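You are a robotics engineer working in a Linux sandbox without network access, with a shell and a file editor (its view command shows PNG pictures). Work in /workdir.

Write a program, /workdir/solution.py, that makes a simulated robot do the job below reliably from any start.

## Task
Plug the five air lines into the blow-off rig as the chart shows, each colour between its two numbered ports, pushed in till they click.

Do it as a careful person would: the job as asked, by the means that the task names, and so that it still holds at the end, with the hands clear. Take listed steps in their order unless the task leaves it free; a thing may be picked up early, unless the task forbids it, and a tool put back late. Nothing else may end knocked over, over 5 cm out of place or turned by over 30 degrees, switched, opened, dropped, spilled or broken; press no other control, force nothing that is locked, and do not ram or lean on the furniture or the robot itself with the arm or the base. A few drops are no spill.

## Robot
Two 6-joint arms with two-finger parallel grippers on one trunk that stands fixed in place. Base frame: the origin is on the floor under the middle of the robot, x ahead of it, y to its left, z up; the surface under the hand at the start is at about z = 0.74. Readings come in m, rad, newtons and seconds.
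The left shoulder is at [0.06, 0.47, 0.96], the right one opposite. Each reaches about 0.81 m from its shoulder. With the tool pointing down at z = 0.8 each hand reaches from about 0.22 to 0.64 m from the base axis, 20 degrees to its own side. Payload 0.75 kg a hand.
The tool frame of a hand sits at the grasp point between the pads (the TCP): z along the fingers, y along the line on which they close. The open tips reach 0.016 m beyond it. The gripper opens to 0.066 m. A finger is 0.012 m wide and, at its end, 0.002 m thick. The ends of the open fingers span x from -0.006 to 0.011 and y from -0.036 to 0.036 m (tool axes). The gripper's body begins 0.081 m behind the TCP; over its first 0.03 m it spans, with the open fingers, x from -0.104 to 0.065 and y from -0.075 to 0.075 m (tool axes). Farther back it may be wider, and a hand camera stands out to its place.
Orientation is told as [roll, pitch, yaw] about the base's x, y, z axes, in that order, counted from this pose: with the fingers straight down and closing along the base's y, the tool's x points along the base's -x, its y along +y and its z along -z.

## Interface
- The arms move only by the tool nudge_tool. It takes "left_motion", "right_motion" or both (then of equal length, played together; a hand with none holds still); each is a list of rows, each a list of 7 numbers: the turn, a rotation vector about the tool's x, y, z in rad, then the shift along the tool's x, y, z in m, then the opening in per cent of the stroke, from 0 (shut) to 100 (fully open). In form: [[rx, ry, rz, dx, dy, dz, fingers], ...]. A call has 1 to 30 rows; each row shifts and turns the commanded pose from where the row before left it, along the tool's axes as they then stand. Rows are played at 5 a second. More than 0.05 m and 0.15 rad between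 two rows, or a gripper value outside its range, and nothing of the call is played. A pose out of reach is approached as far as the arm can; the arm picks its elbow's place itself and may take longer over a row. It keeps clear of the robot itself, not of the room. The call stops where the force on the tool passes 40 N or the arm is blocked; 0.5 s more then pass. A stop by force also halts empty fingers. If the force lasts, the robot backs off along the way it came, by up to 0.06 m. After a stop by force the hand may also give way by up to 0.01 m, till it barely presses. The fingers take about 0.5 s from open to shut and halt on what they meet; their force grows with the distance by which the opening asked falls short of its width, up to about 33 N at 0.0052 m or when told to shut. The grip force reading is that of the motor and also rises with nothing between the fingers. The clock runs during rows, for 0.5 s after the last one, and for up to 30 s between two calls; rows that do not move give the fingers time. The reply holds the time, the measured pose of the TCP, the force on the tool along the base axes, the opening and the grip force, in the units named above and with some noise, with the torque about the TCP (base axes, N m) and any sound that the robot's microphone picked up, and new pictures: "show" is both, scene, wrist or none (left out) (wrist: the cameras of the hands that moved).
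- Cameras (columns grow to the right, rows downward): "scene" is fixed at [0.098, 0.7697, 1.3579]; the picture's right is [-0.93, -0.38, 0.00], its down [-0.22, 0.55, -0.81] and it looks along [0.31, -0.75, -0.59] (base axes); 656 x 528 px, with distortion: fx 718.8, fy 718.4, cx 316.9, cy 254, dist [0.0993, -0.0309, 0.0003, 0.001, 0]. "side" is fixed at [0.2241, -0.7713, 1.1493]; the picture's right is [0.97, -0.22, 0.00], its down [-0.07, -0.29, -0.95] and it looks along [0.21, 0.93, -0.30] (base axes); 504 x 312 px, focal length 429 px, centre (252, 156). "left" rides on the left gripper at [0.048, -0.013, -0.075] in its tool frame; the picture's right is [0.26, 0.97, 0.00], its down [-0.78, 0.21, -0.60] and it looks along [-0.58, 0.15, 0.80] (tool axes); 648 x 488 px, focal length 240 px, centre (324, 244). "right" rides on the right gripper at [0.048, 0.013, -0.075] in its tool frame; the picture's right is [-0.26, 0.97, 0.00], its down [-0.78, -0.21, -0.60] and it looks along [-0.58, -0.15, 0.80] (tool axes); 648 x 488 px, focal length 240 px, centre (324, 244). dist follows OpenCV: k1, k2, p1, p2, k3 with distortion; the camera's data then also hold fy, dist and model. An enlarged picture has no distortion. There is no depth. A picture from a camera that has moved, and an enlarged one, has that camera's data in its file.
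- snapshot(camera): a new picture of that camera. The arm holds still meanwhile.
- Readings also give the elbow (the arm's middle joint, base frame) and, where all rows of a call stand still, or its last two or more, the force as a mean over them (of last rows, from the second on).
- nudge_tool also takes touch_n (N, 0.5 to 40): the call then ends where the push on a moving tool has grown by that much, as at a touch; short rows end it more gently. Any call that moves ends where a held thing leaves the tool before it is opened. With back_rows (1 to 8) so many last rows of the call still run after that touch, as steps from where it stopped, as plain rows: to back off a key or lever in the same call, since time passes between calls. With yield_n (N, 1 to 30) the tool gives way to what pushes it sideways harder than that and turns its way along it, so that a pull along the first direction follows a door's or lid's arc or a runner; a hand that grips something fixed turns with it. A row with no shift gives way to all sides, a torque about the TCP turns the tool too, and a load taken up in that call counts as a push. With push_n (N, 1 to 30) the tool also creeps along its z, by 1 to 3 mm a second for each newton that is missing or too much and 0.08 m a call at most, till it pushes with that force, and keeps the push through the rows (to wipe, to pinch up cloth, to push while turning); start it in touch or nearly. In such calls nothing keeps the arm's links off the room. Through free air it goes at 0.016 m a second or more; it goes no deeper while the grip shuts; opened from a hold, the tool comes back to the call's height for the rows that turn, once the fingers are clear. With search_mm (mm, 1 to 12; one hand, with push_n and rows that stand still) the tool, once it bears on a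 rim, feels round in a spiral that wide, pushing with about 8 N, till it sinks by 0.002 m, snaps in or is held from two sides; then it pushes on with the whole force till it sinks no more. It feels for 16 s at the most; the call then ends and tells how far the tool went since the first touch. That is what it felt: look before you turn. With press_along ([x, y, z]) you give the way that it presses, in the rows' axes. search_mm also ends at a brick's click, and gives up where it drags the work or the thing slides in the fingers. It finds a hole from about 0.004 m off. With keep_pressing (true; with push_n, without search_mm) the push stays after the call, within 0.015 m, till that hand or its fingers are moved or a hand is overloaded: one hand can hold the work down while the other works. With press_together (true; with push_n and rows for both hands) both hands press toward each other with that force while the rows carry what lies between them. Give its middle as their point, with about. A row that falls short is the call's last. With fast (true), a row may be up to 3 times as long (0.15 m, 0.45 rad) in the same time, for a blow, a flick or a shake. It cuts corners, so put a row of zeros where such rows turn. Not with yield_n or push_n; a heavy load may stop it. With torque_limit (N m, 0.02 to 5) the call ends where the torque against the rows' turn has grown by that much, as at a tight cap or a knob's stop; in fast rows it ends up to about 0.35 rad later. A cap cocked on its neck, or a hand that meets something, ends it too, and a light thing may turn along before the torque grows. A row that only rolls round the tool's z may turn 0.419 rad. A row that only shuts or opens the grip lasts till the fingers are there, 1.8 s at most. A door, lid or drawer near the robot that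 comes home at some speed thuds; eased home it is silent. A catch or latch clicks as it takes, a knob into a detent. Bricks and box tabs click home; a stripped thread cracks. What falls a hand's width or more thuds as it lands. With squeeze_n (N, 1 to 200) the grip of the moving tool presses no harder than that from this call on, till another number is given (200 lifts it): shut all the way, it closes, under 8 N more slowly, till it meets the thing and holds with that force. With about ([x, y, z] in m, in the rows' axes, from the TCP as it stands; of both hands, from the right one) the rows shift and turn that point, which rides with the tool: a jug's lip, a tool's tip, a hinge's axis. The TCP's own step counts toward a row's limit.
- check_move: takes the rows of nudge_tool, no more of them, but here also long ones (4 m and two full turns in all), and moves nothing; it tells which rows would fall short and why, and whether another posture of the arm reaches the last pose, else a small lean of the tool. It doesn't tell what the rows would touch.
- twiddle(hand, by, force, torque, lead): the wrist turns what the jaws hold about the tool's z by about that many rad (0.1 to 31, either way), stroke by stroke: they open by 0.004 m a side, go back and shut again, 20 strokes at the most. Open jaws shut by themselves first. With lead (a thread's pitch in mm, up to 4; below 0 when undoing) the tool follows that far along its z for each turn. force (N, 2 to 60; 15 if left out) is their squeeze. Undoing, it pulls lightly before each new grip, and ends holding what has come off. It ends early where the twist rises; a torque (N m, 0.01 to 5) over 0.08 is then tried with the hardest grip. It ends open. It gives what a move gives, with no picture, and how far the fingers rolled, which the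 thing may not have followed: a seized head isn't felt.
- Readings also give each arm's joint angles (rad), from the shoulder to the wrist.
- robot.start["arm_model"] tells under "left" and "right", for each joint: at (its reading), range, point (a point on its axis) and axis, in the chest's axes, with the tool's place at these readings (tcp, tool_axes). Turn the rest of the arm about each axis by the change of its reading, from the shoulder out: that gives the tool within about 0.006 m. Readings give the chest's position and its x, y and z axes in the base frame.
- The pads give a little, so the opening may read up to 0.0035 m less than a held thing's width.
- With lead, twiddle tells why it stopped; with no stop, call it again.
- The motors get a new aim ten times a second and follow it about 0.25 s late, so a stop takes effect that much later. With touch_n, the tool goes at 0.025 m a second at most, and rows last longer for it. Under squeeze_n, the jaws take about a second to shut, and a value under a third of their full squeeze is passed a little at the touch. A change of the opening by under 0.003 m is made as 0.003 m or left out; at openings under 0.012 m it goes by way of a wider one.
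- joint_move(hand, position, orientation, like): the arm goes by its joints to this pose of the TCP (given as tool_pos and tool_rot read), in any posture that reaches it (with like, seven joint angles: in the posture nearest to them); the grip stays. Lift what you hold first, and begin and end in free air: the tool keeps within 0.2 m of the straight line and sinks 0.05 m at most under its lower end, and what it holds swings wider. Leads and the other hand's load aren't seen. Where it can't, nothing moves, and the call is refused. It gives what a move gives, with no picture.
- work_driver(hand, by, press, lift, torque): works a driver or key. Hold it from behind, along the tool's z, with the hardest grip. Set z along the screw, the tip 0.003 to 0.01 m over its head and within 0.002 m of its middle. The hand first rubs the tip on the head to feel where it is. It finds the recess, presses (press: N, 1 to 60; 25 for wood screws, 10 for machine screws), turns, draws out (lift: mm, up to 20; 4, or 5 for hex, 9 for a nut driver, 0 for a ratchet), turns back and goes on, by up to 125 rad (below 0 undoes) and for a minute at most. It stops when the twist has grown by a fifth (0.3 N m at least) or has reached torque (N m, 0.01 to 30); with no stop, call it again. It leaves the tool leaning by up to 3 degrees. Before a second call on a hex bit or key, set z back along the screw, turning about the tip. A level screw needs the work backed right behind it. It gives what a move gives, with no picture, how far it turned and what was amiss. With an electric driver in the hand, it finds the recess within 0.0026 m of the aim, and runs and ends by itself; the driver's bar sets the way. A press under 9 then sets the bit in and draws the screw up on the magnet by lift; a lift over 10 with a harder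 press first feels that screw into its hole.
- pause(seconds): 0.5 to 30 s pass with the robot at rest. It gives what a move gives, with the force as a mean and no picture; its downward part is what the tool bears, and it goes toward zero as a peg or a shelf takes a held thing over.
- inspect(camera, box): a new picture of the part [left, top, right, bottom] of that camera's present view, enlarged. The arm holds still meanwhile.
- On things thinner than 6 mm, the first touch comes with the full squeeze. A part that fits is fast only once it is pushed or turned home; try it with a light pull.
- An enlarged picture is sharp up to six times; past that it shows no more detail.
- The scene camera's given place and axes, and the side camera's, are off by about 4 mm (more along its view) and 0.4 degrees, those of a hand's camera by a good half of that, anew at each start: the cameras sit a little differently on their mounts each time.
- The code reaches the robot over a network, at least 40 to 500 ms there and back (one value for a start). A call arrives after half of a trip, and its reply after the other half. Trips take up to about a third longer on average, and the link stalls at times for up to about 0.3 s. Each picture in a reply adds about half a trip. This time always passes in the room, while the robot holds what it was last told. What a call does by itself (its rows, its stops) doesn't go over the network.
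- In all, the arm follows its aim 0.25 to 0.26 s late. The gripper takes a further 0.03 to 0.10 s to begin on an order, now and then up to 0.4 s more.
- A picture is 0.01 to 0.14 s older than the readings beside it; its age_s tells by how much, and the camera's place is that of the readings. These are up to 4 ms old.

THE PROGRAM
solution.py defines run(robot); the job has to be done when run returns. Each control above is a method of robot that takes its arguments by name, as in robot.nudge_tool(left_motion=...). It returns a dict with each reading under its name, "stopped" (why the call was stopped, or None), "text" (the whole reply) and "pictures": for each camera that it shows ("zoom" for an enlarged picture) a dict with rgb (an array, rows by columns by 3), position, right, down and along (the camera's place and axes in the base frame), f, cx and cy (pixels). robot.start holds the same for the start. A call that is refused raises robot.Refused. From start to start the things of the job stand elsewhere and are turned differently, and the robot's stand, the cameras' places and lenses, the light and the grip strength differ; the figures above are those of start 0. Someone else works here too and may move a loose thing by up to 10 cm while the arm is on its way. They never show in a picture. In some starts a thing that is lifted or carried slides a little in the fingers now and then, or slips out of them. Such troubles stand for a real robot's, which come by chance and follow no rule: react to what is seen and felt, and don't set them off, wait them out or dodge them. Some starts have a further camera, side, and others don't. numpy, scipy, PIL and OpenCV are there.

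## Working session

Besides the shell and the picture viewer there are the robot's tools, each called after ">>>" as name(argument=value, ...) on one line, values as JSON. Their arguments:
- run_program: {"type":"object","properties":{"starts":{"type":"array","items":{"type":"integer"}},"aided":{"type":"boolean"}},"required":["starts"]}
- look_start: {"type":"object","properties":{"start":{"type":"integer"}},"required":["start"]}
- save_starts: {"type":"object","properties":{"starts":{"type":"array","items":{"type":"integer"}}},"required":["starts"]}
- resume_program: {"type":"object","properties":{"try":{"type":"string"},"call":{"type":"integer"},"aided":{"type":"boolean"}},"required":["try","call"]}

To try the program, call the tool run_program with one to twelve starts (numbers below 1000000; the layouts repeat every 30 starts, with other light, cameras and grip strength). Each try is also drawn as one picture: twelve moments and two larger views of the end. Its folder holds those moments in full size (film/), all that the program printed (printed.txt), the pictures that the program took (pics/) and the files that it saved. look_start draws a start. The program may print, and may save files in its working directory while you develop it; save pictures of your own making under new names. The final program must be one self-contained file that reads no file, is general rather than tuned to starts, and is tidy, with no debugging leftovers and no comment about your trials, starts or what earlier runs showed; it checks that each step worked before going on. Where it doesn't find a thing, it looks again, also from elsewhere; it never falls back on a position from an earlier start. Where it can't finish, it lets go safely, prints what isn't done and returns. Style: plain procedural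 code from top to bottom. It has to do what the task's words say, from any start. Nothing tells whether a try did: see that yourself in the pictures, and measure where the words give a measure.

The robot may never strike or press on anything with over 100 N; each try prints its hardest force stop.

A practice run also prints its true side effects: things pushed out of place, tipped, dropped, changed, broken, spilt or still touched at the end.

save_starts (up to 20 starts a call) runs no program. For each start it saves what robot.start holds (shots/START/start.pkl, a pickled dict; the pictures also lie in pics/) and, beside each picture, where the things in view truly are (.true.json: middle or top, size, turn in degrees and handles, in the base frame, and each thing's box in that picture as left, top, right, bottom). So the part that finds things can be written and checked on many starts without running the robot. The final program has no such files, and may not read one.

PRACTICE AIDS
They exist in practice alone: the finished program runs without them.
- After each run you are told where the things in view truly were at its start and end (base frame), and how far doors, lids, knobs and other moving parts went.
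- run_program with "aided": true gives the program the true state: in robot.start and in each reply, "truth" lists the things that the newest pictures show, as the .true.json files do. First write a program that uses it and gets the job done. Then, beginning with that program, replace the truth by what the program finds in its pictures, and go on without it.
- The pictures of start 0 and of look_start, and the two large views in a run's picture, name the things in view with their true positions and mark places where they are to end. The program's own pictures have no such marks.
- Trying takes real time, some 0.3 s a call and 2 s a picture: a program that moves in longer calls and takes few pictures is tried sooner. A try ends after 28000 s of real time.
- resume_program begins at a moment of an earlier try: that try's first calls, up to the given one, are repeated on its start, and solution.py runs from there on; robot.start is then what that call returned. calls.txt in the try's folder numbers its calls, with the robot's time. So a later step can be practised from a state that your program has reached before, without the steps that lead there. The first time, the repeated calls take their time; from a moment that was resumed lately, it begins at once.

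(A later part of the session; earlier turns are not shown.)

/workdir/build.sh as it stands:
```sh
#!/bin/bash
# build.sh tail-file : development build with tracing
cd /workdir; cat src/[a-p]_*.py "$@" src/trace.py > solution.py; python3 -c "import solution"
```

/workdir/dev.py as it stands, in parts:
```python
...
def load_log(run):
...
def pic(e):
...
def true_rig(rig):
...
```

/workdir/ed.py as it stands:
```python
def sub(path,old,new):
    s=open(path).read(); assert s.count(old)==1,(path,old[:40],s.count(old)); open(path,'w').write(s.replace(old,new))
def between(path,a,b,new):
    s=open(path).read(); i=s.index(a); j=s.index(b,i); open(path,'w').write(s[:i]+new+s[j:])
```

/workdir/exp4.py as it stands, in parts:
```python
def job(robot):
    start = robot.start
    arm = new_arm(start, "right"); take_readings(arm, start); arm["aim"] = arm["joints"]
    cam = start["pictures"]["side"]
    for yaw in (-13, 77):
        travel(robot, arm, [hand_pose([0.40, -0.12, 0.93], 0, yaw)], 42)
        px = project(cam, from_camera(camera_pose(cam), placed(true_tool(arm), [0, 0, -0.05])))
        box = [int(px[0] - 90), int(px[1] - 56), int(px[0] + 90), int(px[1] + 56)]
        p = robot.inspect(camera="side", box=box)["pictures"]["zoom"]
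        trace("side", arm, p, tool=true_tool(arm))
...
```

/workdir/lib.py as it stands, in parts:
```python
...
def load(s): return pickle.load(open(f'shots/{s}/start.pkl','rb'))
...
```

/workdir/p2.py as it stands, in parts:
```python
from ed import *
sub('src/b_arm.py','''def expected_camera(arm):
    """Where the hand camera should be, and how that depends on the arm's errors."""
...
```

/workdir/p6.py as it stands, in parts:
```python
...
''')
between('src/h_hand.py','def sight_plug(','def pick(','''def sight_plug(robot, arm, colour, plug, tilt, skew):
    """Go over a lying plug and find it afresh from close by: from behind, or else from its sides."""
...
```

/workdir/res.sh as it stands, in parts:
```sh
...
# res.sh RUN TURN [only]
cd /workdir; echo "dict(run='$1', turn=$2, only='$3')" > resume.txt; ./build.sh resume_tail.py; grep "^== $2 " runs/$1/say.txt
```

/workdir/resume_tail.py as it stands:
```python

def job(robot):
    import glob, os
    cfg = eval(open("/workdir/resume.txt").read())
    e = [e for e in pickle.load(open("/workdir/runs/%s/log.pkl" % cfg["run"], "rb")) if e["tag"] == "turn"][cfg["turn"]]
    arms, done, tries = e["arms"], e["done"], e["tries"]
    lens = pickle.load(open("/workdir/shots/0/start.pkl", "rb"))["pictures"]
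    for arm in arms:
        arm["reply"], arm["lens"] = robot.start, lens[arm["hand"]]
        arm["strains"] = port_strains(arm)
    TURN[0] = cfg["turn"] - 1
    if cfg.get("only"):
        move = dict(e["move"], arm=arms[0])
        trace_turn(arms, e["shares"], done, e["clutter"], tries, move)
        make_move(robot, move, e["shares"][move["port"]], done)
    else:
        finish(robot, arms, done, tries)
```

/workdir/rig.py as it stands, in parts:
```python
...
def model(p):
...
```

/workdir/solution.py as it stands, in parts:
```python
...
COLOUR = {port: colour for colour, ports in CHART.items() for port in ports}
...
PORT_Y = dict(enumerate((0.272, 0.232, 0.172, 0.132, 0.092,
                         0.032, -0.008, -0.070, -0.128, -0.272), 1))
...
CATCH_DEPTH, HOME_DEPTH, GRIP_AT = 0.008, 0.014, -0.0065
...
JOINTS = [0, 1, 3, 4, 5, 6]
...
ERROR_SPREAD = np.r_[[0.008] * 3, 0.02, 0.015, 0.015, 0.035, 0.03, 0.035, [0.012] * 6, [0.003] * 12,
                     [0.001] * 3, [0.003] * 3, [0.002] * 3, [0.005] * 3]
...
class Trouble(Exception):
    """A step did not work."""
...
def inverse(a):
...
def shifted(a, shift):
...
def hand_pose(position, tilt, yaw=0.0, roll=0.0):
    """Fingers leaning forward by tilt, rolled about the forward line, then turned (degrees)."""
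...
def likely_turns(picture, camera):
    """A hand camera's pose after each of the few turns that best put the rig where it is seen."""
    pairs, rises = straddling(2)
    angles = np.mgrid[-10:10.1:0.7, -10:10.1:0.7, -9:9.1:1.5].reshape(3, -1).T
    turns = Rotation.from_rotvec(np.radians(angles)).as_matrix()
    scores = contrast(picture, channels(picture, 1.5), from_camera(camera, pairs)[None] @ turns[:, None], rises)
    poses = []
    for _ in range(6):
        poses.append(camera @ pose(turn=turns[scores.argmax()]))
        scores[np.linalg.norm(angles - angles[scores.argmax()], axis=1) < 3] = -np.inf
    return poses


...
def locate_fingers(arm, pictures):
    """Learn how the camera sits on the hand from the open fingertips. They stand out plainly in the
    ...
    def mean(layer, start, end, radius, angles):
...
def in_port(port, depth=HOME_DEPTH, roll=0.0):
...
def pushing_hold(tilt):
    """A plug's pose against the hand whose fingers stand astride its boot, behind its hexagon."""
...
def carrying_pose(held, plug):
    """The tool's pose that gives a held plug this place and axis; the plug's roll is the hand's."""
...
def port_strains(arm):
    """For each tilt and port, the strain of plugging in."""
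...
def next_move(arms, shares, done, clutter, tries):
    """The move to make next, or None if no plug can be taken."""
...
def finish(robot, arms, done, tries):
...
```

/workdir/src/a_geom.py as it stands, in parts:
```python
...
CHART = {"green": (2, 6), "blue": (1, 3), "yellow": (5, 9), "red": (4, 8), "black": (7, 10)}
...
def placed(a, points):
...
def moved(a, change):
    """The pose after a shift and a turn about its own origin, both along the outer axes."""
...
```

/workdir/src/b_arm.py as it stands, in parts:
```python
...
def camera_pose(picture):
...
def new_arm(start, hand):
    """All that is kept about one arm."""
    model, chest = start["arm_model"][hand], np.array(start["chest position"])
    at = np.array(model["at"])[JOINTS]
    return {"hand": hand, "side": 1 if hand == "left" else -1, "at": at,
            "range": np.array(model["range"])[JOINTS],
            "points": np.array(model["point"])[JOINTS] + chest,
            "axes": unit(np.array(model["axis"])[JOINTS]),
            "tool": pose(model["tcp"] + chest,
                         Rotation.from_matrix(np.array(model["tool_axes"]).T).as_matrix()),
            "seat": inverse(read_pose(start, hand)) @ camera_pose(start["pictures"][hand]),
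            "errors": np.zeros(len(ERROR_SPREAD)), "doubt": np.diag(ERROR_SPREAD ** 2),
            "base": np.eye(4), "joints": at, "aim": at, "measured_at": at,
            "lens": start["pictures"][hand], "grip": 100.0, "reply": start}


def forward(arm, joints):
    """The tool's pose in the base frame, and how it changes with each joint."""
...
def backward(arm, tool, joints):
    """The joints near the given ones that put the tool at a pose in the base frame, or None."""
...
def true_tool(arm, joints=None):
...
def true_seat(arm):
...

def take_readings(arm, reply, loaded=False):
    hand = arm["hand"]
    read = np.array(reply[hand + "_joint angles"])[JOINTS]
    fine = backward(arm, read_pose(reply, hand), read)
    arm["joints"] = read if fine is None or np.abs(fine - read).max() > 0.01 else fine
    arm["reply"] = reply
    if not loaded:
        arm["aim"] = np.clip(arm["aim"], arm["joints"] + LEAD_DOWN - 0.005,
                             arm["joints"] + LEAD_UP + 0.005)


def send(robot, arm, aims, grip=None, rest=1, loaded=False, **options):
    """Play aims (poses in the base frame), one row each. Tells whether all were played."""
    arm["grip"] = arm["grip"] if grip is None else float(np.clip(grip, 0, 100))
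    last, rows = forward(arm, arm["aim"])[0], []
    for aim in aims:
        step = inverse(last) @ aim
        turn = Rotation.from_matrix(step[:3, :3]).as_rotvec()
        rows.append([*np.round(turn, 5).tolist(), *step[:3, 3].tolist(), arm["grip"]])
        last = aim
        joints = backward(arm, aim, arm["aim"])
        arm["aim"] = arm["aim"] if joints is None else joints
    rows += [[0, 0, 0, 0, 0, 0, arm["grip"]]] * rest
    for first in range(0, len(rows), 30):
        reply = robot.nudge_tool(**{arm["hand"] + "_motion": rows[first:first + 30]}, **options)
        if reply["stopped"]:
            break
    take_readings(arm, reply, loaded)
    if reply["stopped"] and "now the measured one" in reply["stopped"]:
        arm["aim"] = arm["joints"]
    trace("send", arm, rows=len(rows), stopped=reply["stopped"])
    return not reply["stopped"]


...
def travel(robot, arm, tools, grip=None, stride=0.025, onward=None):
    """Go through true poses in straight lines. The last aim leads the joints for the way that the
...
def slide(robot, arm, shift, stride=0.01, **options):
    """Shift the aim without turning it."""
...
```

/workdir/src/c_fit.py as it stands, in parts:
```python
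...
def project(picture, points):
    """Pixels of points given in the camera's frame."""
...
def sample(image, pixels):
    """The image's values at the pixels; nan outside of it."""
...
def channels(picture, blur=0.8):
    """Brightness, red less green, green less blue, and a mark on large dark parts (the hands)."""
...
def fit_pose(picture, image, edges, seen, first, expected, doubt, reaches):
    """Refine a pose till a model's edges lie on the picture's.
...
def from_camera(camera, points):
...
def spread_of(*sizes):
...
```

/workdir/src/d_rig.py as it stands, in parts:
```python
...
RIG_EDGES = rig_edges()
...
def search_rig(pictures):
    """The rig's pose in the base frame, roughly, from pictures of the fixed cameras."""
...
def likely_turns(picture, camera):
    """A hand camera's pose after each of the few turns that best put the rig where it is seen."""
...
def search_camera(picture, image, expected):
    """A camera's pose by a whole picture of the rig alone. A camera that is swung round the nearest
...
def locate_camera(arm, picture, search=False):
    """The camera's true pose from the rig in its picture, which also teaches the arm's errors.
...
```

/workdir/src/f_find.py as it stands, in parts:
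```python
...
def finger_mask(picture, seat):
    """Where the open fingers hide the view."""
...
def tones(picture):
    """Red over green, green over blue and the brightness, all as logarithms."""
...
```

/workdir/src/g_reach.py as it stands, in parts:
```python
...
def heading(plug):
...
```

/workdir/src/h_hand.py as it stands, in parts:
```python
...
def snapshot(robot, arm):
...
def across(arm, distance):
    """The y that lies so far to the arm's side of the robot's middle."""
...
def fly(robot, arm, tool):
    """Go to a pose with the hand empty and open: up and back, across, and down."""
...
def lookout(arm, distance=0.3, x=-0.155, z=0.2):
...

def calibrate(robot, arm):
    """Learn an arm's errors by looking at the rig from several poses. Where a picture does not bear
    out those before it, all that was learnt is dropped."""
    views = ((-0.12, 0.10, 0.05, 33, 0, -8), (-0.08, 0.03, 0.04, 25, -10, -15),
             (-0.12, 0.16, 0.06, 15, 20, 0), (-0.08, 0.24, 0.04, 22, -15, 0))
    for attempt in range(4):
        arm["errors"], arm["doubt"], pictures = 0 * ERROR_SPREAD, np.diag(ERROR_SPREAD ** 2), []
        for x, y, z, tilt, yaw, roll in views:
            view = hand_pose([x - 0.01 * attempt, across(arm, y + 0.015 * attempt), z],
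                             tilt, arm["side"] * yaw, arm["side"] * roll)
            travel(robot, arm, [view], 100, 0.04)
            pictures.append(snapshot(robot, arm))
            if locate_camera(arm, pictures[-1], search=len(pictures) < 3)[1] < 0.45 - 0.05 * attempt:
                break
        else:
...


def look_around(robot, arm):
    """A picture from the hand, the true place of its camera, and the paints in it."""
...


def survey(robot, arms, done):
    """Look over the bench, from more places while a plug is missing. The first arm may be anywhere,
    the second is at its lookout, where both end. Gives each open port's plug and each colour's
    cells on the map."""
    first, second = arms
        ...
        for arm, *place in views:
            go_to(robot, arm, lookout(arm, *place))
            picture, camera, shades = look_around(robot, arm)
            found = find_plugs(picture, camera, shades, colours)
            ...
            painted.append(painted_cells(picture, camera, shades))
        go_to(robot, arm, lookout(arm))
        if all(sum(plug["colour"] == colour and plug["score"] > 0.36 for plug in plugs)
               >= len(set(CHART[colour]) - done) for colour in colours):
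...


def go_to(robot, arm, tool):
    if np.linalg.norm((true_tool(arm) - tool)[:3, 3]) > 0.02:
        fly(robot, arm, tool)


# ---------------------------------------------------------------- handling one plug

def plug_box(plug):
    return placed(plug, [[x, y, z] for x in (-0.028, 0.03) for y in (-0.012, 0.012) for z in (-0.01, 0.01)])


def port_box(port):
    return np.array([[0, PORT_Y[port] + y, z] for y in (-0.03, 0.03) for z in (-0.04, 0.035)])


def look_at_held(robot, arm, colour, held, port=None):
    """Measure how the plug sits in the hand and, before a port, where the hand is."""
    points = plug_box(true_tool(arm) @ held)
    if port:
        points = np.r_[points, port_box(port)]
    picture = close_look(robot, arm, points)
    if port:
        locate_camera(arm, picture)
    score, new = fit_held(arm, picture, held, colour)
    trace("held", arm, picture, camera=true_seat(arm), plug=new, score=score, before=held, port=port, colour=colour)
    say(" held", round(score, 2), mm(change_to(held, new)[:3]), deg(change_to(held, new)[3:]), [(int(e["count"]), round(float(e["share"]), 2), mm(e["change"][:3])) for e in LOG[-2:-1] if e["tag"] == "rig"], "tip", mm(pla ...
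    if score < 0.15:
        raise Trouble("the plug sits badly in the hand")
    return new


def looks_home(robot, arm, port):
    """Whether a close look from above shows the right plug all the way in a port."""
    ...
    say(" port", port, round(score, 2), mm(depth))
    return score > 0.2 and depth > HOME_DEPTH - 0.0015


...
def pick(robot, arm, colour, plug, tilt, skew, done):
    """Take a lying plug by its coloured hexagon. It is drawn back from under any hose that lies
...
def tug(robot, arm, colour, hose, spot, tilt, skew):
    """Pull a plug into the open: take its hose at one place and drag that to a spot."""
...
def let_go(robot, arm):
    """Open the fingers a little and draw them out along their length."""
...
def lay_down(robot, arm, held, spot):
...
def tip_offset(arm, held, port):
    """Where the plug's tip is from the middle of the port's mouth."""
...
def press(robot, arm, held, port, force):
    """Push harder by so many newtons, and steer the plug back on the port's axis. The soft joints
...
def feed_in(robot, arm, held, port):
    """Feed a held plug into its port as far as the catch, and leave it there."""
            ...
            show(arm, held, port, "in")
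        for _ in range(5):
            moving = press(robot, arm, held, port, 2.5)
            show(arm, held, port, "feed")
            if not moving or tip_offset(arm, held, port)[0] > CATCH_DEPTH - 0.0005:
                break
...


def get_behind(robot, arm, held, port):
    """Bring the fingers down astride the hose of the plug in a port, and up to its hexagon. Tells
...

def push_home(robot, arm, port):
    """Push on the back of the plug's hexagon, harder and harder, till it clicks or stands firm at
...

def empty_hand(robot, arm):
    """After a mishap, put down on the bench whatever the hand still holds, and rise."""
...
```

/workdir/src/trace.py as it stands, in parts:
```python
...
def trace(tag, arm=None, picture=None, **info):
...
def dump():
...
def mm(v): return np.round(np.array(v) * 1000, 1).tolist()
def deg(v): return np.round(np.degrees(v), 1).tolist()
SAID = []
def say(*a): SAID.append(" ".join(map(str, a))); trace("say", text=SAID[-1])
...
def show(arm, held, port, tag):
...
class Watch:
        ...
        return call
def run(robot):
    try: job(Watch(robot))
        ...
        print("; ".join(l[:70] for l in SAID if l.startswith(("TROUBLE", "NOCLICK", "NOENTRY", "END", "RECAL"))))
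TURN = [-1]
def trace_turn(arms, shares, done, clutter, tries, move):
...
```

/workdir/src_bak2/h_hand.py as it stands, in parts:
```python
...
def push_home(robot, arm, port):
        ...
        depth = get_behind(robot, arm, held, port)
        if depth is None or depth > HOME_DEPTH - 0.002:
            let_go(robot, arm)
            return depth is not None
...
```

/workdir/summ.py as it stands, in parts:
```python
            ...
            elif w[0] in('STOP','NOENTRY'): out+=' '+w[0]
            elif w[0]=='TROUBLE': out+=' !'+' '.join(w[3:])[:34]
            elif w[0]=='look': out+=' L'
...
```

View /workdir/v/a.png

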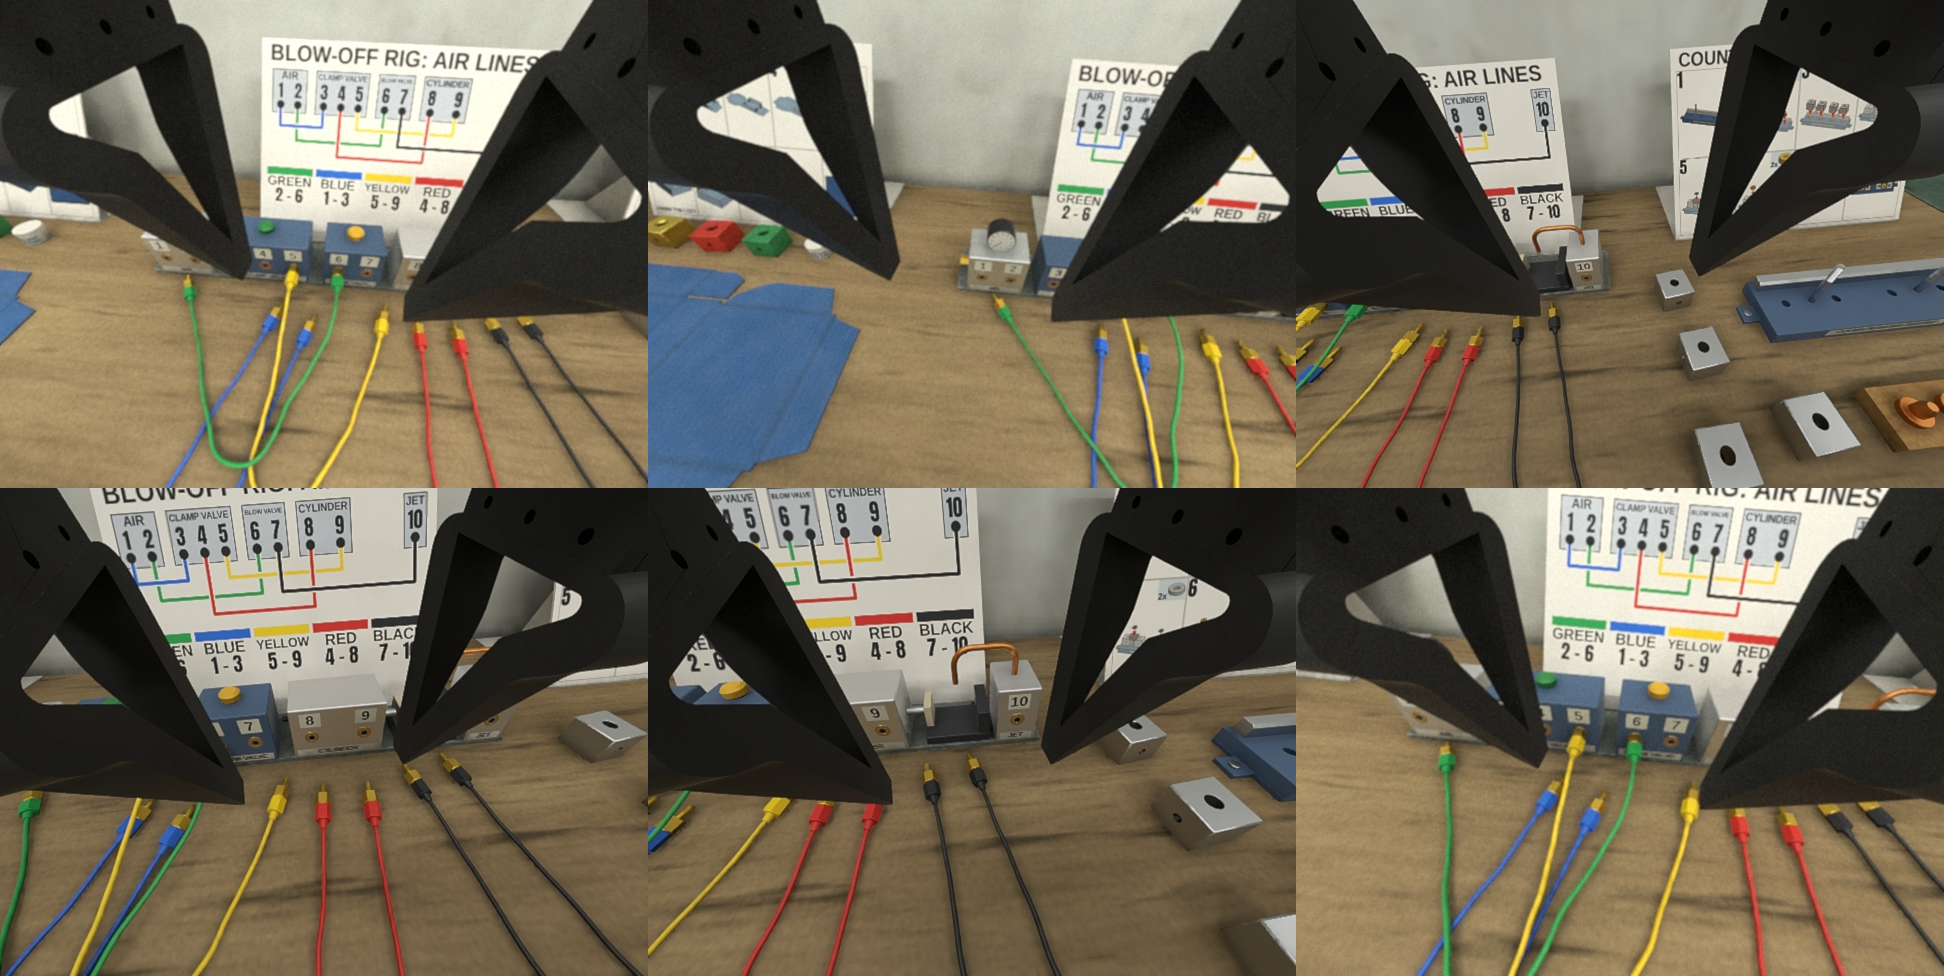

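```bash
cd /workdir && cat > t57.py <<'E'
from dev import *
import glob,os,sys
from multiprocessing import Pool
def one(run):
    cv2.setNumThreads(1)
    L=load_log(run); out=[]; rng=np.random.default_rng(int(run[9:]))
    for hand in('left','right'):
        es=[e for e in L if e['tag']=='rig' and e['arm']['hand']==hand]
        p=pic(es[0]); img=channels(p)
        def cnt(cam): return np.nansum(fit_pose(p,img,lambda _:RIG_EDGES,from_camera,cam,cam,spread_of(*[0.02]*3,*[0.1]*3),(2,))[2])
        true=search_camera(p,img,es[0]['camera']); n=cnt(true); r=[]
        for k in range(4):
            ch=np.r_[rng.normal(0,0.009,3),np.radians(rng.normal(0,2.5,3))]
            c=cnt(search_camera(p,img,moved(true,ch)))
            r.append(c>0.95*n)
            if c<=0.95*n: print(run,hand,int(n),int(c),mm(ch[:3]),deg(ch[3:]),flush=True)
        out+=r
    return out
if __name__=='__main__':
    R=sum(Pool(2).map(one,sorted(os.path.basename(r) for r in glob.glob('runs/02[48]*'))),[]); print(sum(R),len(R))
E
export OMP_NUM_THREADS=1 OPENBLAS_NUM_THREADS=1; time python3 t57.py
cat > t58.py <<'E'
from dev import *
import glob,os
for run in sorted(os.path.basename(r) for r in glob.glob('runs/02[48]*')):
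    L=load_log(run); rig=[x for x in L if x['tag']=='base'][0]['rig']; out=''
    es=[e for e in L if e['tag']=='survey'][:3]
    for c in CHART:
        T=[];sc=[]
        for e in es:
            p=pic(e); t=tones(p); t[finger_mask(p,true_seat(e['arm']))]=np.nan
            for f in e['found']:
                if f['colour']==c and f['score']>0.3:
                    px=project(p,from_camera(e['camera'],placed(f['pose'],[[x,y,0.007] for x in(-0.011,-0.008,-0.005) for y in(-0.002,0,0.002)])))
                    T.append(np.nanmedian(sample(t,px[None])[0],0)-e['arm']['bench']); sc.append(f['score'])
        out+=' %s %s %.2f'%(c[:3],np.median(T,0).round(2),max(sc))
    print(run[9:],out)
E
python3 t58.py
```

```text
024_start15 right 184 125 [13.0, -5.5, 0.7] [-2.0, -1.1, -5.7]
024_start5 right 193 134 [-11.6, 0.2, -0.3] [-0.8, -2.6, -1.0]
024_start5 right 193 134 [-9.8, -12.2, 2.0] [-2.8, 2.9, 1.8]
024_start5 right 193 134 [-18.0, 2.4, -9.9] [0.1, 0.1, -5.0]
108 112
real	1m28.509s
user	2m9.279s
sys	0m25.565s
numpy/_core/fromnumeric.py:3860: RuntimeWarning: Mean of empty slice.
  return _methods._mean(a, axis=axis, dtype=dtype,
numpy/_core/_methods.py:144: RuntimeWarning: invalid value encountered in scalar divide
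  ret = ret.dtype.type(ret / rcount)
Traceback (most recent call last):
  File "/workdir/t58.py", line 14, in <module>
    out+=' %s %s %.2f'%(c[:3],np.median(T,0).round(2),max(sc))
                                                      ~~~^^^^
ValueError: max() iterable argument is empty
```

```bash
cd /workdir && cat > p7.py <<'E'
from ed import *
between('src/d_rig.py','def search_camera(','def locate_camera(','''def search_camera(picture, image, expected):
    """A camera's pose by a whole picture of the rig alone. A fit may settle on the nearest ports
    only, so it is shaken along the ways that it is least sure of for as long as that helps."""
    def fit(guess):
        camera, left, agreement = fit_pose(picture, image, lambda _: RIG_EDGES, from_camera, guess, guess,
                                           spread_of(*[0.02] * 3, *[0.1] * 3), (8, 6, 4, 3, 2, 2))
        return np.nansum(agreement), camera, left

    count, camera, guesses = -np.inf, expected, likely_turns(picture, expected)
    while True:
        best = max(map(fit, guesses), key=lambda one: one[0])
        if best[0] < count + 3:
            return camera
        count, camera, left = best
        rates = left[:, :3] @ np.linalg.inv(left[:3, :3])
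        guesses = [moved(camera, rates @ shift) for shift in itertools.product((-0.012, 0, 0.012), repeat=3)]


''')
E
python3 p7.py; ./build.sh; export OMP_NUM_THREADS=1 OPENBLAS_NUM_THREADS=1; time python3 t57.py; sed -i 's/max(sc))/max(sc,default=0))/' t58.py; python3 t58.py 2>/dev/null
```

```text
112 112
15  gre [-1.13  0.3   0.11] 0.71 blu [-0.74 -0.89  0.34] 0.67 yel [-0.02  1.08  0.51] 0.69 red [ 0.99 -0.19  0.36] 0.64 bla nan 0.00
18  gre [-1.05  0.26  0.18] 0.73 blu [-0.74 -0.89  0.36] 0.59 yel [-0.01  1.02  0.49] 0.75 red [ 0.9  -0.21  0.39] 0.76 bla [-0.18 -0.32 -0.67] 0.63
21  gre [-0.99  0.24  0.19] 0.78 blu [-0.75 -0.9   0.36] 0.64 yel [-0.01  1.01  0.57] 0.72 red [ 0.94 -0.2   0.44] 0.75 bla [-0.17 -0.31 -0.82] 0.57
24  gre [-0.97  0.23  0.18] 0.74 blu [-0.72 -0.89  0.37] 0.54 yel [-0.01  0.99  0.57] 0.71 red [ 0.93 -0.2   0.44] 0.70 bla [-0.15 -0.27 -0.77] 0.57
5  gre [-1.04  0.27  0.18] 0.68 blu [-0.74 -0.89  0.36] 0.57 yel [-0.04  0.87  0.41] 0.71 red [ 0.93 -0.18  0.39] 0.64 bla [-0.15 -0.31 -0.77] 0.65
6  gre [-1.1   0.3   0.09] 0.55 blu [-0.75 -0.91  0.35] 0.49 yel [-0.    1.1   0.54] 0.71 red [ 0.95 -0.18  0.42] 0.69 bla [-0.18 -0.31 -0.74] 0.55
1  gre [-1.08  0.3   0.08] 0.66 blu [-0.71 -0.88  0.36] 0.51 yel [-0.03  1.02  0.48] 0.55 red [ 0.95 -0.18  0.39] 0.71 bla [-0.16 -0.3  -0.78] 0.52
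10  gre [-0.98  0.23  0.16] 0.79 blu [-0.74 -0.87  0.31] 0.58 yel [-0.09  0.62  0.4 ] 0.79 red [ 0.87 -0.21  0.36] 0.76 bla [-0.16 -0.33 -0.76] 0.61
12  gre [-1.07  0.29  0.09] 0.67 blu [-0.73 -0.89  0.31] 0.58 yel [-0.02  1.07  0.52] 0.71 red [ 0.98 -0.18  0.39] 0.70 bla [-0.17 -0.31 -0.86] 0.58
19  gre [-0.99  0.26  0.23] 0.71 blu [-0.7  -0.87  0.4 ] 0.57 yel [-0.01  0.93  0.52] 0.76 red [ 0.91 -0.2   0.43] 0.58 bla [-0.17 -0.31 -0.67] 0.64
25  gre [-1.09  0.29  0.1 ] 0.65 blu [-0.79 -0.91  0.33] 0.48 yel [-0.01  1.02  0.56] 0.76 red [ 0.92 -0.2   0.39] 0.62 bla [-0.17 -0.29 -0.82] 0.50
4  gre [-1.04  0.26  0.1 ] 0.73 blu [-0.76 -0.87  0.32] 0.60 yel [-0.09  0.58  0.42] 0.79 red [ 0.91 -0.2   0.4 ] 0.77 bla [-0.16 -0.32 -0.66] 0.66
7  gre [-1.05  0.27  0.16] 0.70 blu [-0.72 -0.89  0.37] 0.50 yel [-0.01  0.98  0.54] 0.70 red [ 0.9  -0.2   0.42] 0.70 bla [-0.16 -0.31 -0.69] 0.64
9  gre [-1.05  0.27  0.09] 0.75 blu [-0.72 -0.88  0.31] 0.60 yel [-0.05  0.82  0.49] 0.80 red [ 0.91 -0.2   0.42] 0.75 bla [-0.17 -0.32 -0.71] 0.64
real	2m2.170s
user	2m54.413s
sys	0m31.916s
```

```bash
cd /workdir && ls shots | tr '\n' ' '; cat > t59.py <<'E'
from dev import *
import glob,os
from multiprocessing import Pool
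def one(n):
    cv2.setNumThreads(1)
    s=pickle.load(open('shots/%d/start.pkl'%n,'rb')); ps=[s['pictures'][k] for k in('scene','side') if k in s['pictures']]
    rig,score=search_rig(ps); t=true_rig(rig)
    # the same with the rig painted out, for the level of a false find
    qs=[]
    for p in ps:
        q=dict(p,rgb=p['rgb'].copy()); px=project(p,from_camera(camera_pose(p),placed(t,[[x,y,z] for x in(-0.01,0.07) for y in(-0.3,0.3) for z in(-0.045,0.05)])))
        cv2.fillConvexPoly(q['rgb'],cv2.convexHull(px.astype(np.int32)),(20,20,20)); qs.append(q)
    return '%d:%d %d/%d %s %.1f'%(n,len(ps),score,search_rig(qs)[1],np.round((rig-t)[:2,3]*1000).astype(int),heading(rig))
if __name__=='__main__': print(' | '.join(Pool(2).map(one,sorted(int(os.path.basename(d)) for d in glob.glob('shots/*') if os.path.basename(d).isdigit()))))
E
export OMP_NUM_THREADS=1 OPENBLAS_NUM_THREADS=1; time python3 t59.py
```

```text
0 1 10 11 12 13 14 15 16 17 18 19 2 20 21 22 23 24 25 26 27 28 29 3 4 5 6 7 8 9 0:2 120/27 [ 1 -2] 0.0 | 1:2 83/26 [-3  8] 0.0 | 2:2 99/20 [ 1 -2] 0.0 | 3:2 144/23 [-3  0] 0.0 | 4:2 102/20 [-3  4] 0.0 | 5:2 159/22 [3 0] 0.0 | 6:2 54/20 [-3 -2] 0.0 | 7:2 98/18 [-3  0] 0.0 | 8:2 115/20 [-3 -4] 0.0 | 9:2 89/23 [-7 -2] 0.0 | 10:2 144/17 [-3  8] 0.0 | 11:2 77/17 [-11   4] 0.0 | 12:2 58/29 [3 8] 0.0 | 13:2 102/21 [ 5 10] 0.0 | 14:2 99/16 [13 20] 0.0 | 15:2 138/17 [5 4] 0.0 | 16:2 92/20 [-7 -8] 0.0 | 17:2 141/17 [-3  2] 0.0 | 18:2 92/26 [ 3 -4] 0.0 | 19:2 143/20 [-3  0] 0.0 | 20:2 107/19 [ 1 -4] 0.0 | 21:2 137/20 [ 9 -4] 0.0 | 22:2 91/19 [ 1 -2] 0.0 | 23:2 59/18 [9 4] 0.0 | 24:2 88/19 [-3 10] 0.0 | 25:2 111/32 [3 4] 0.0 | 26:2 86/17 [1 8] 0.0 | 27:2 89/22 [-3 -8] 0.0 | 28:2 85/28 [-7 14] 0.0 | 29:2 120/26 [ 1 -4] 0.0
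real	6m19.880s
user	10m6.542s
sys	1m47.808s
```

>>> save_starts(starts=[900,901,902,903,904,905,906,907,908,909,910,911,912,913,914,915,916,917,918,919])

```text
shots/900: start.pkl, pics/000_scene.true.json, pics/000_right.true.json, pics/000_left.true.json, pics/000_side.true.json
shots/901: start.pkl, pics/000_scene.true.json, pics/000_right.true.json, pics/000_left.true.json, pics/000_side.true.json
shots/902: start.pkl, pics/000_scene.true.json, pics/000_right.true.json, pics/000_left.true.json, pics/000_side.true.json
shots/903: start.pkl, pics/000_scene.true.json, pics/000_right.true.json, pics/000_left.true.json, pics/000_side.true.json
shots/904: start.pkl, pics/000_scene.true.json, pics/000_right.true.json, pics/000_left.true.json, pics/000_side.true.json
shots/905: start.pkl, pics/000_scene.true.json, pics/000_right.true.json, pics/000_left.true.json, pics/000_side.true.json
shots/906: start.pkl, pics/000_scene.true.json, pics/000_right.true.json, pics/000_left.true.json, pics/000_side.true.json
shots/907: start.pkl, pics/000_scene.true.json, pics/000_right.true.json, pics/000_left.true.json, pics/000_side.true.json
shots/908: start.pkl, pics/000_scene.true.json, pics/000_right.true.json, pics/000_left.true.json, pics/000_side.true.json
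shots/909: start.pkl, pics/000_scene.true.json, pics/000_right.true.json, pics/000_left.true.json, pics/000_side.true.json
shots/910: start.pkl, pics/000_scene.true.json, pics/000_right.true.json, pics/000_left.true.json, pics/000_side.true.json
shots/911: start.pkl, pics/000_scene.true.json, pics/000_right.true.json, pics/000_left.true.json, pics/000_side.true.json
shots/912: start.pkl, pics/000_scene.true.json, pics/000_right.true.json, pics/000_left.true.json, pics/000_side.true.json
shots/913: start.pkl, pics/000_scene.true.json, pics/000_right.true.json, pics/000_left.true.json, pics/000_side.true.json
shots/914: start.pkl, pics/000_scene.true.json, pics/000_right.true.json, pics/000_left.true.json, pics/000_side.true.json
shots/915: start.pkl, pics/000_scene.true.json, pics/000_right.true.json, pics/000_left.true.json, pics/000_side.true.json
shots/916: start.pkl, pics/000_scene.true.json, pics/000_right.true.json, pics/000_left.true.json, pics/000_side.true.json
shots/917: start.pkl, pics/000_scene.true.json, pics/000_right.true.json, pics/000_left.true.json, pics/000_side.true.json
shots/918: start.pkl, pics/000_scene.true.json, pics/000_right.true.json, pics/000_left.true.json, pics/000_side.true.json
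shots/919: start.pkl, pics/000_scene.true.json, pics/000_right.true.json, pics/000_left.true.json, pics/000_side.true.json
```

```bash
cd /workdir && cat > t60.py <<'E'
from dev import *
import glob,os
from multiprocessing import Pool
def one(n):
    cv2.setNumThreads(1)
    s=pickle.load(open('shots/%d/start.pkl'%n,'rb')); ps=[s['pictures'][k] for k in('scene',)]
    rig,score=search_rig(ps); t=true_rig(rig)
    return '%d:%d %d %s %s %.1f'%(n,len(s['pictures'])-2,score,np.round(t[:2,3],3),np.round((rig-t)[:2,3]*1000).astype(int),heading(rig))
if __name__=='__main__': print('\n'.join(Pool(2).map(one,sorted(int(os.path.basename(d)) for d in glob.glob('shots/*') if os.path.basename(d).isdigit()))))
E
export OMP_NUM_THREADS=1 OPENBLAS_NUM_THREADS=1; time python3 t60.py | paste - -
```

```text
0:2 115 [0.544 0.058] [ 1 -2] 0.0	1:2 69 [0.544 0.008] [-3  8] 0.0
2:2 60 [0.544 0.058] [-3 -2] 0.0	3:2 110 [0.544 0.008] [-3  0] 0.0
4:2 48 [0.544 0.008] [-7 -4] 0.0	5:2 108 [0.494 0.108] [11  8] 1.5
6:2 41 [ 0.544 -0.042] [-11  10] 0.0	7:2 58 [0.544 0.008] [-3  0] 0.0
8:2 59 [0.544 0.008] [-7 -4] 0.0	9:2 65 [ 0.544 -0.042] [-7 -2] 0.0
10:2 114 [ 0.544 -0.092] [-3  8] 0.0	11:2 79 [0.544 0.008] [-11   4] 0.0
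12:2 43 [0.494 0.008] [ 3 12] 0.0	13:2 67 [ 0.544 -0.042] [ 5 10] 0.0
14:2 69 [0.544 0.008] [13 20] 0.0	15:2 121 [0.544 0.108] [5 4] 0.0
16:2 90 [0.544 0.008] [-7 -8] 0.0	17:2 79 [ 0.544 -0.042] [-3  2] 0.0
18:2 73 [ 0.494 -0.092] [ 7 -8] 0.0	19:2 120 [0.544 0.108] [-3  0] 0.0
20:2 93 [0.544 0.008] [ 1 -4] 0.0	21:2 116 [0.544 0.008] [ 9 -4] 0.0
22:2 69 [0.544 0.058] [ 1 -2] 0.0	23:2 68 [0.544 0.008] [9 4] 0.0
24:2 44 [ 0.544 -0.042] [ -3 -10] 0.0	25:2 64 [ 0.494 -0.092] [-6  0] 0.0
26:2 55 [0.544 0.008] [-11   4] 0.0	27:2 79 [0.544 0.008] [-3 -8] 0.0
28:2 93 [0.544 0.058] [-7 14] 0.0	29:2 76 [0.544 0.008] [ 1 -4] 0.0
900:2 73 [0.544 0.058] [ 1 -6] 0.0	901:2 63 [0.544 0.008] [-3  8] 0.0
902:2 78 [0.544 0.058] [  5 -14] 0.0	903:2 49 [0.544 0.008] [-11  -8] 0.0
904:2 89 [0.544 0.008] [ 5 -8] 0.0	905:2 114 [0.494 0.108] [-6  4] 0.0
906:2 89 [ 0.544 -0.042] [ 5 -2] 0.0	907:2 83 [0.544 0.008] [ 1 -4] 0.0
908:2 69 [0.544 0.008] [-11   0] 0.0	909:2 57 [ 0.544 -0.042] [ 1 14] 0.0
910:2 132 [ 0.544 -0.092] [ 1 -4] 0.0	911:2 26 [0.544 0.008] [  1 -12] 0.0
912:2 85 [0.494 0.008] [-2 -8] 0.0	913:2 78 [ 0.544 -0.042] [-3 -6] 0.0
914:2 35 [0.544 0.008] [ 1 12] 0.0	915:2 69 [0.544 0.108] [-3  8] 0.0
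916:2 68 [0.544 0.008] [9 0] 0.0	917:2 110 [ 0.544 -0.042] [  5 -10] 0.0
918:2 45 [ 0.494 -0.092] [7 0] 0.0	919:2 114 [0.544 0.108] [-3  8] 0.0
real	3m2.827s
user	4m35.119s
sys	0m51.586s
```

```bash
cd /workdir && cat > src/m_main.py <<'E'


# ---------------------------------------------------------------- the job

def get_ready(robot, arms):
    """Find the rig with the fixed cameras, if need be again with the hands out of the way. Then learn
    both arms' errors. Tells whether that worked."""
    pictures = {name: picture for name, picture in robot.start["pictures"].items() if name in ("scene", "side")}
    for attempt in range(4):
        rig, score = search_rig(list(pictures.values()))
        say(rig[:3, 3], score)
        trace("base", rig=rig)
        for arm in arms:
            arm["base"] = inverse(rig)
            go_to(robot, arm, lookout(arm))
        if score > (20 if attempt else 40) and all(calibrate(robot, arm, attempt) for arm in arms):
            for arm in arms:
                arm["strains"] = port_strains(arm)
            return True
        say("RECAL", attempt)
        pictures = {name: robot.snapshot(camera=name)["pictures"][name] for name in pictures}
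    return False


def make_move(robot, move, plug, done):
    arm, port, tilt, skew = (move[key] for key in ("arm", "port", "tilt", "skew"))
    if move["kind"] == "tug":
        tug(robot, arm, COLOUR[port], move["hose"], move["spot"], tilt, skew)
        return
    held = pick(robot, arm, COLOUR[port], plug, tilt, skew, done)
    if move["kind"] == "lay":
        lay_down(robot, arm, held, move["spot"])
        return
    feed_in(robot, arm, held, port)
    done.add(port)
    push_home(robot, arm, port, done)


def advance(robot, arms, done, tries):
    """Look over the bench and make the best move. Tells whether there was one."""
    shares, clutter = survey(robot, arms, done)
    move = next_move(arms, shares, done, clutter, tries)
    say("" if move else "TROUBLE no move", {k: mm(p[:2, 3]) + [int(heading(p))] for k, p in shares.items()})
    if move is None:
        return False
    give_way(robot, arms, move["arm"])
    trace_turn(arms, shares, done, clutter, tries, move)
    tries[move["port"]] += 1
    make_move(robot, move, shares[move["port"]], done)
    return True


def check_ports(robot, arms, done):
    """Look at each filled port from above, and push again on any plug that is not plainly home.
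    Gives the ports whose plugs are home."""
    home = set()
    say("== check")
    for group in ({1, 2}, {3, 4, 5}, {6, 7}, {8, 9}, {10}):
        y = np.mean([PORT_Y[port] for port in group])
        arm = min(arms, key=lambda arm: sum(arm["strains"][20, port] for port in group))
        give_way(robot, arms, arm)
        go_to(robot, arm, lookout(arm, arm["side"] * (y - arm["base"][1, 3]), -0.1, 0.11))
        home |= {port for port in sorted(group & done) if looks_home(robot, arm, port)}
        for port in sorted(group & done - home):
            fly(robot, arm, shifted(carrying_pose(pushing_hold(14), in_port(port, -0.028)), 0.04 * Z))
            if push_home(robot, arm, port, done):
                home.add(port)
    return home


def plug_all(robot, arms, done, tries):
    """Fill the ports and check them, starting afresh from a look after each mishap. Gives the ports
    whose plugs are home."""
    home, checks = set(), 0
    for _ in range(70):
        try:
            if len(done) < len(PORT_Y) and sum(tries.values()) < 50 and advance(robot, arms, done, tries):
                continue
            home, checks = check_ports(robot, arms, done), checks + 1
            if len(home) == len(PORT_Y) or checks == 3:
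                break
        except (Trouble, robot.Refused) as trouble:
            say("TROUBLE", TURN[0], trouble)
            print("Trying again:", trouble)
            empty_hand(robot, arms[0])
    return home & done


def run(robot):
    arms = [new_arm(robot.start, hand) for hand in ("left", "right")]
    done, home = set(), set()
    try:
        if not get_ready(robot, arms):
            raise Trouble("the rig was not found")
        home = plug_all(robot, arms, done, dict.fromkeys(PORT_Y, 0))
        for arm in arms:
            go_to(robot, arm, lookout(arm))
    except (Trouble, robot.Refused) as trouble:
        print("Stopped:", trouble)
        for arm in arms:
            empty_hand(robot, arm)
    for port in sorted(set(PORT_Y) - home):
        print("Not done: the %s plug %s port %d" % (
            COLOUR[port], "may not have clicked in" if port in done else "is not in", port))
    if len(home) == len(PORT_Y):
        print("All ten plugs are home.")
E
cat > p8.py <<'E'
from ed import *
between('src/h_hand.py','def calibrate(','def look_around(','''def go_to(robot, arm, tool):
    if np.linalg.norm((true_tool(arm) - tool)[:3, 3]) > 0.02:
        fly(robot, arm, tool)


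def give_way(robot, arms, arm):
    """Put the arm that works next first in the list, and send the other one to its lookout."""
    arms.sort(key=lambda other: other is not arm)
    go_to(robot, arms[1], lookout(arms[1]))


def calibrate(robot, arm, attempt):
    """Learn an arm's errors afresh by looking at the rig from several poses, other ones at each
    attempt. Tells whether all pictures bore each other out."""
    views = ((-0.12, 0.10, 0.05, 33, 0, -8), (-0.08, 0.03, 0.04, 25, -10, -15),
             (-0.12, 0.16, 0.06, 15, 20, 0), (-0.08, 0.24, 0.04, 22, -15, 0))
    arm["errors"], arm["doubt"], pictures = 0 * ERROR_SPREAD, np.diag(ERROR_SPREAD ** 2), []
    for x, y, z, tilt, yaw, roll in views:
        place = [x - 0.01 * attempt, across(arm, y + 0.015 * attempt), z]
        travel(robot, arm, [hand_pose(place, tilt, arm["side"] * yaw, arm["side"] * roll)], 100, 0.04)
        picture = snapshot(robot, arm)
        if locate_camera(arm, picture, search=len(pictures) < 2)[1] < 0.45 - 0.05 * attempt:
            break
        pictures.append(picture)
    learnt = len(pictures) == len(views) and locate_fingers(arm, pictures)
    fly(robot, arm, lookout(arm))
    return learnt


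''')
sub('src/h_hand.py','''

def go_to(robot, arm, tool):
    if np.linalg.norm((true_tool(arm) - tool)[:3, 3]) > 0.02:
        fly(robot, arm, tool)


# ---------------------------------------------------------------- handling''','''

# ---------------------------------------------------------------- handling''')
sub('src/h_hand.py','''    """Look over the bench, from more places while a plug is missing. The first arm may be anywhere,
    the second is at its lookout, where both end. Gives each open port's plug and each colour's
    cells on the map."""''','''    """Look over the bench, from more places while a plug is missing. Gives each open port's plug
    and each colour's cells on the map."""''')
sub('src/h_hand.py','''            go_to(robot, arm, lookout(arm, *place))
''','''            give_way(robot, arms, arm)
            go_to(robot, arm, lookout(arm, *place))
''')
sub('src/h_hand.py','''        go_to(robot, arm, lookout(arm))
        if all(sum''','''        if all(sum''')
between('src/h_hand.py','def push_home(','def empty_hand(','''def push_home(robot, arm, port, done):
    """Push on the back of the plug's hexagon, harder and harder: held in the grip it would bind in
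    the port or slide. Tells whether it has clicked or stands firm at its full depth."""
    for tilt, step in ((14, 3), (22, 3), (12, 4), (18, 5)):
        held, force, clicked, depth = pushing_hold(tilt), 0, False, 0
        moving = get_behind(robot, arm, held, port)
        while moving and force + step <= 30 and not clicked and depth < HOME_DEPTH + 0.005:
            moving, force = press(robot, arm, held, port, step), force + step
            show(arm, held, port, "push%d" % force)
            clicked, depth = "snap" in arm["reply"]["text"], max(depth, tip_offset(arm, held, port)[0])
        let_go(robot, arm)
        if not clicked and depth >= HOME_DEPTH + 0.005:
            done.remove(port)
            raise Trouble("the plug did not stay in its port")
        if clicked or depth > HOME_DEPTH - 0.001:
            return True
        say("NOCLICK", port)
    return False


''')
sub('src/h_hand.py','''        for _ in range(5):
            moving = press(robot, arm, held, port, 2.5)''','''        for _ in range(6):
            moving = press(robot, arm, held, port, 2.5)''')
sub('src/h_hand.py','''[0] > CATCH_DEPTH - 0.0005:''','''[0] > CATCH_DEPTH:''')
sub('src/h_hand.py','''depth > HOME_DEPTH - 0.0015
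''','''depth > HOME_DEPTH - 0.002
''')
sub('src/b_arm.py','''    at = np.array(model["at"])[JOINTS]
    return {"hand"''','''    at = np.array(model["at"])[JOINTS]
    arm = {"hand"''')
sub('src/b_arm.py','''"grip": 100.0, "reply": start}
''','''"grip": 100.0}
    take_readings(arm, start)
    arm["aim"] = arm["joints"]
    return arm
''')
s=open('src/b_arm.py').read()
i=s.index('    arm = {"hand"'); j=s.index('    take_readings(arm, start)')
s=s[:i]+s[i:j].replace('\n            ','\n           ')+s[j:]
open('src/b_arm.py','w').write(s)
between('src/b_arm.py','''    last, rows = forward(arm, arm["aim"])[0], []''','''    take_readings(arm, reply, loaded)''','''    last, joints, rows = forward(arm, arm["aim"])[0], arm["aim"], []
    for aim in aims:
        step = inverse(last) @ aim
        turn = Rotation.from_matrix(step[:3, :3]).as_rotvec()
        rows.append([*np.round(turn, 5).tolist(), *step[:3, 3].tolist(), arm["grip"]])
        last, reached = aim, backward(arm, aim, joints)
        joints = joints if reached is None else reached
    rows += [[0, 0, 0, 0, 0, 0, arm["grip"]]] * rest
    for first in range(0, len(rows), 30):
        reply = robot.nudge_tool(**{arm["hand"] + "_motion": rows[first:first + 30]})
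        if reply["stopped"]:
            break
    arm["aim"] = joints
''')
sub('src/b_arm.py','loaded=False, **options):\n    """Play','loaded=False):\n    """Play')
between('src/trace.py','def run(robot):','TURN = [-1]','''whole_job = run
def run(robot):
    try: whole_job(Watch(robot))
    finally:
        dump()
        open("say.txt", "w").write("\\n".join(SAID))
        print("; ".join(l[:70] for l in SAID if l.startswith(("TROUBLE no", "NOCLICK", "NOENTRY", "RECAL"))))
''')
sub('resume_tail.py','def job(robot):','def run(robot):')
sub('resume_tail.py','finish(robot, arms, done, tries)','print(plug_all(robot, arms, done, tries))')
sub('summ.py',"' '.join(w[3:])","' '.join(w[2:])")
E
python3 p8.py && ./build.sh && grep -n "options" src/*.py; python3 -m pyflakes solution.py 2>&1 | head
```

```text
src/b_arm.py:197:def slide(robot, arm, shift, stride=0.01, **options):
src/b_arm.py:201:    return send(robot, arm, line_between(aim, end, stride), **options)
src/g_reach.py:85:    options = []
src/g_reach.py:88:        options.append((strain(arm, tool) + (roll / 55) ** 2 if room(tool, ()) > 0.002 else np.inf, roll))
src/g_reach.py:89:    return min(options)
src/trace.py:3:np.set_printoptions(precision=4, suppress=True, linewidth=170)
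python3.13: No module named pyflakes
```

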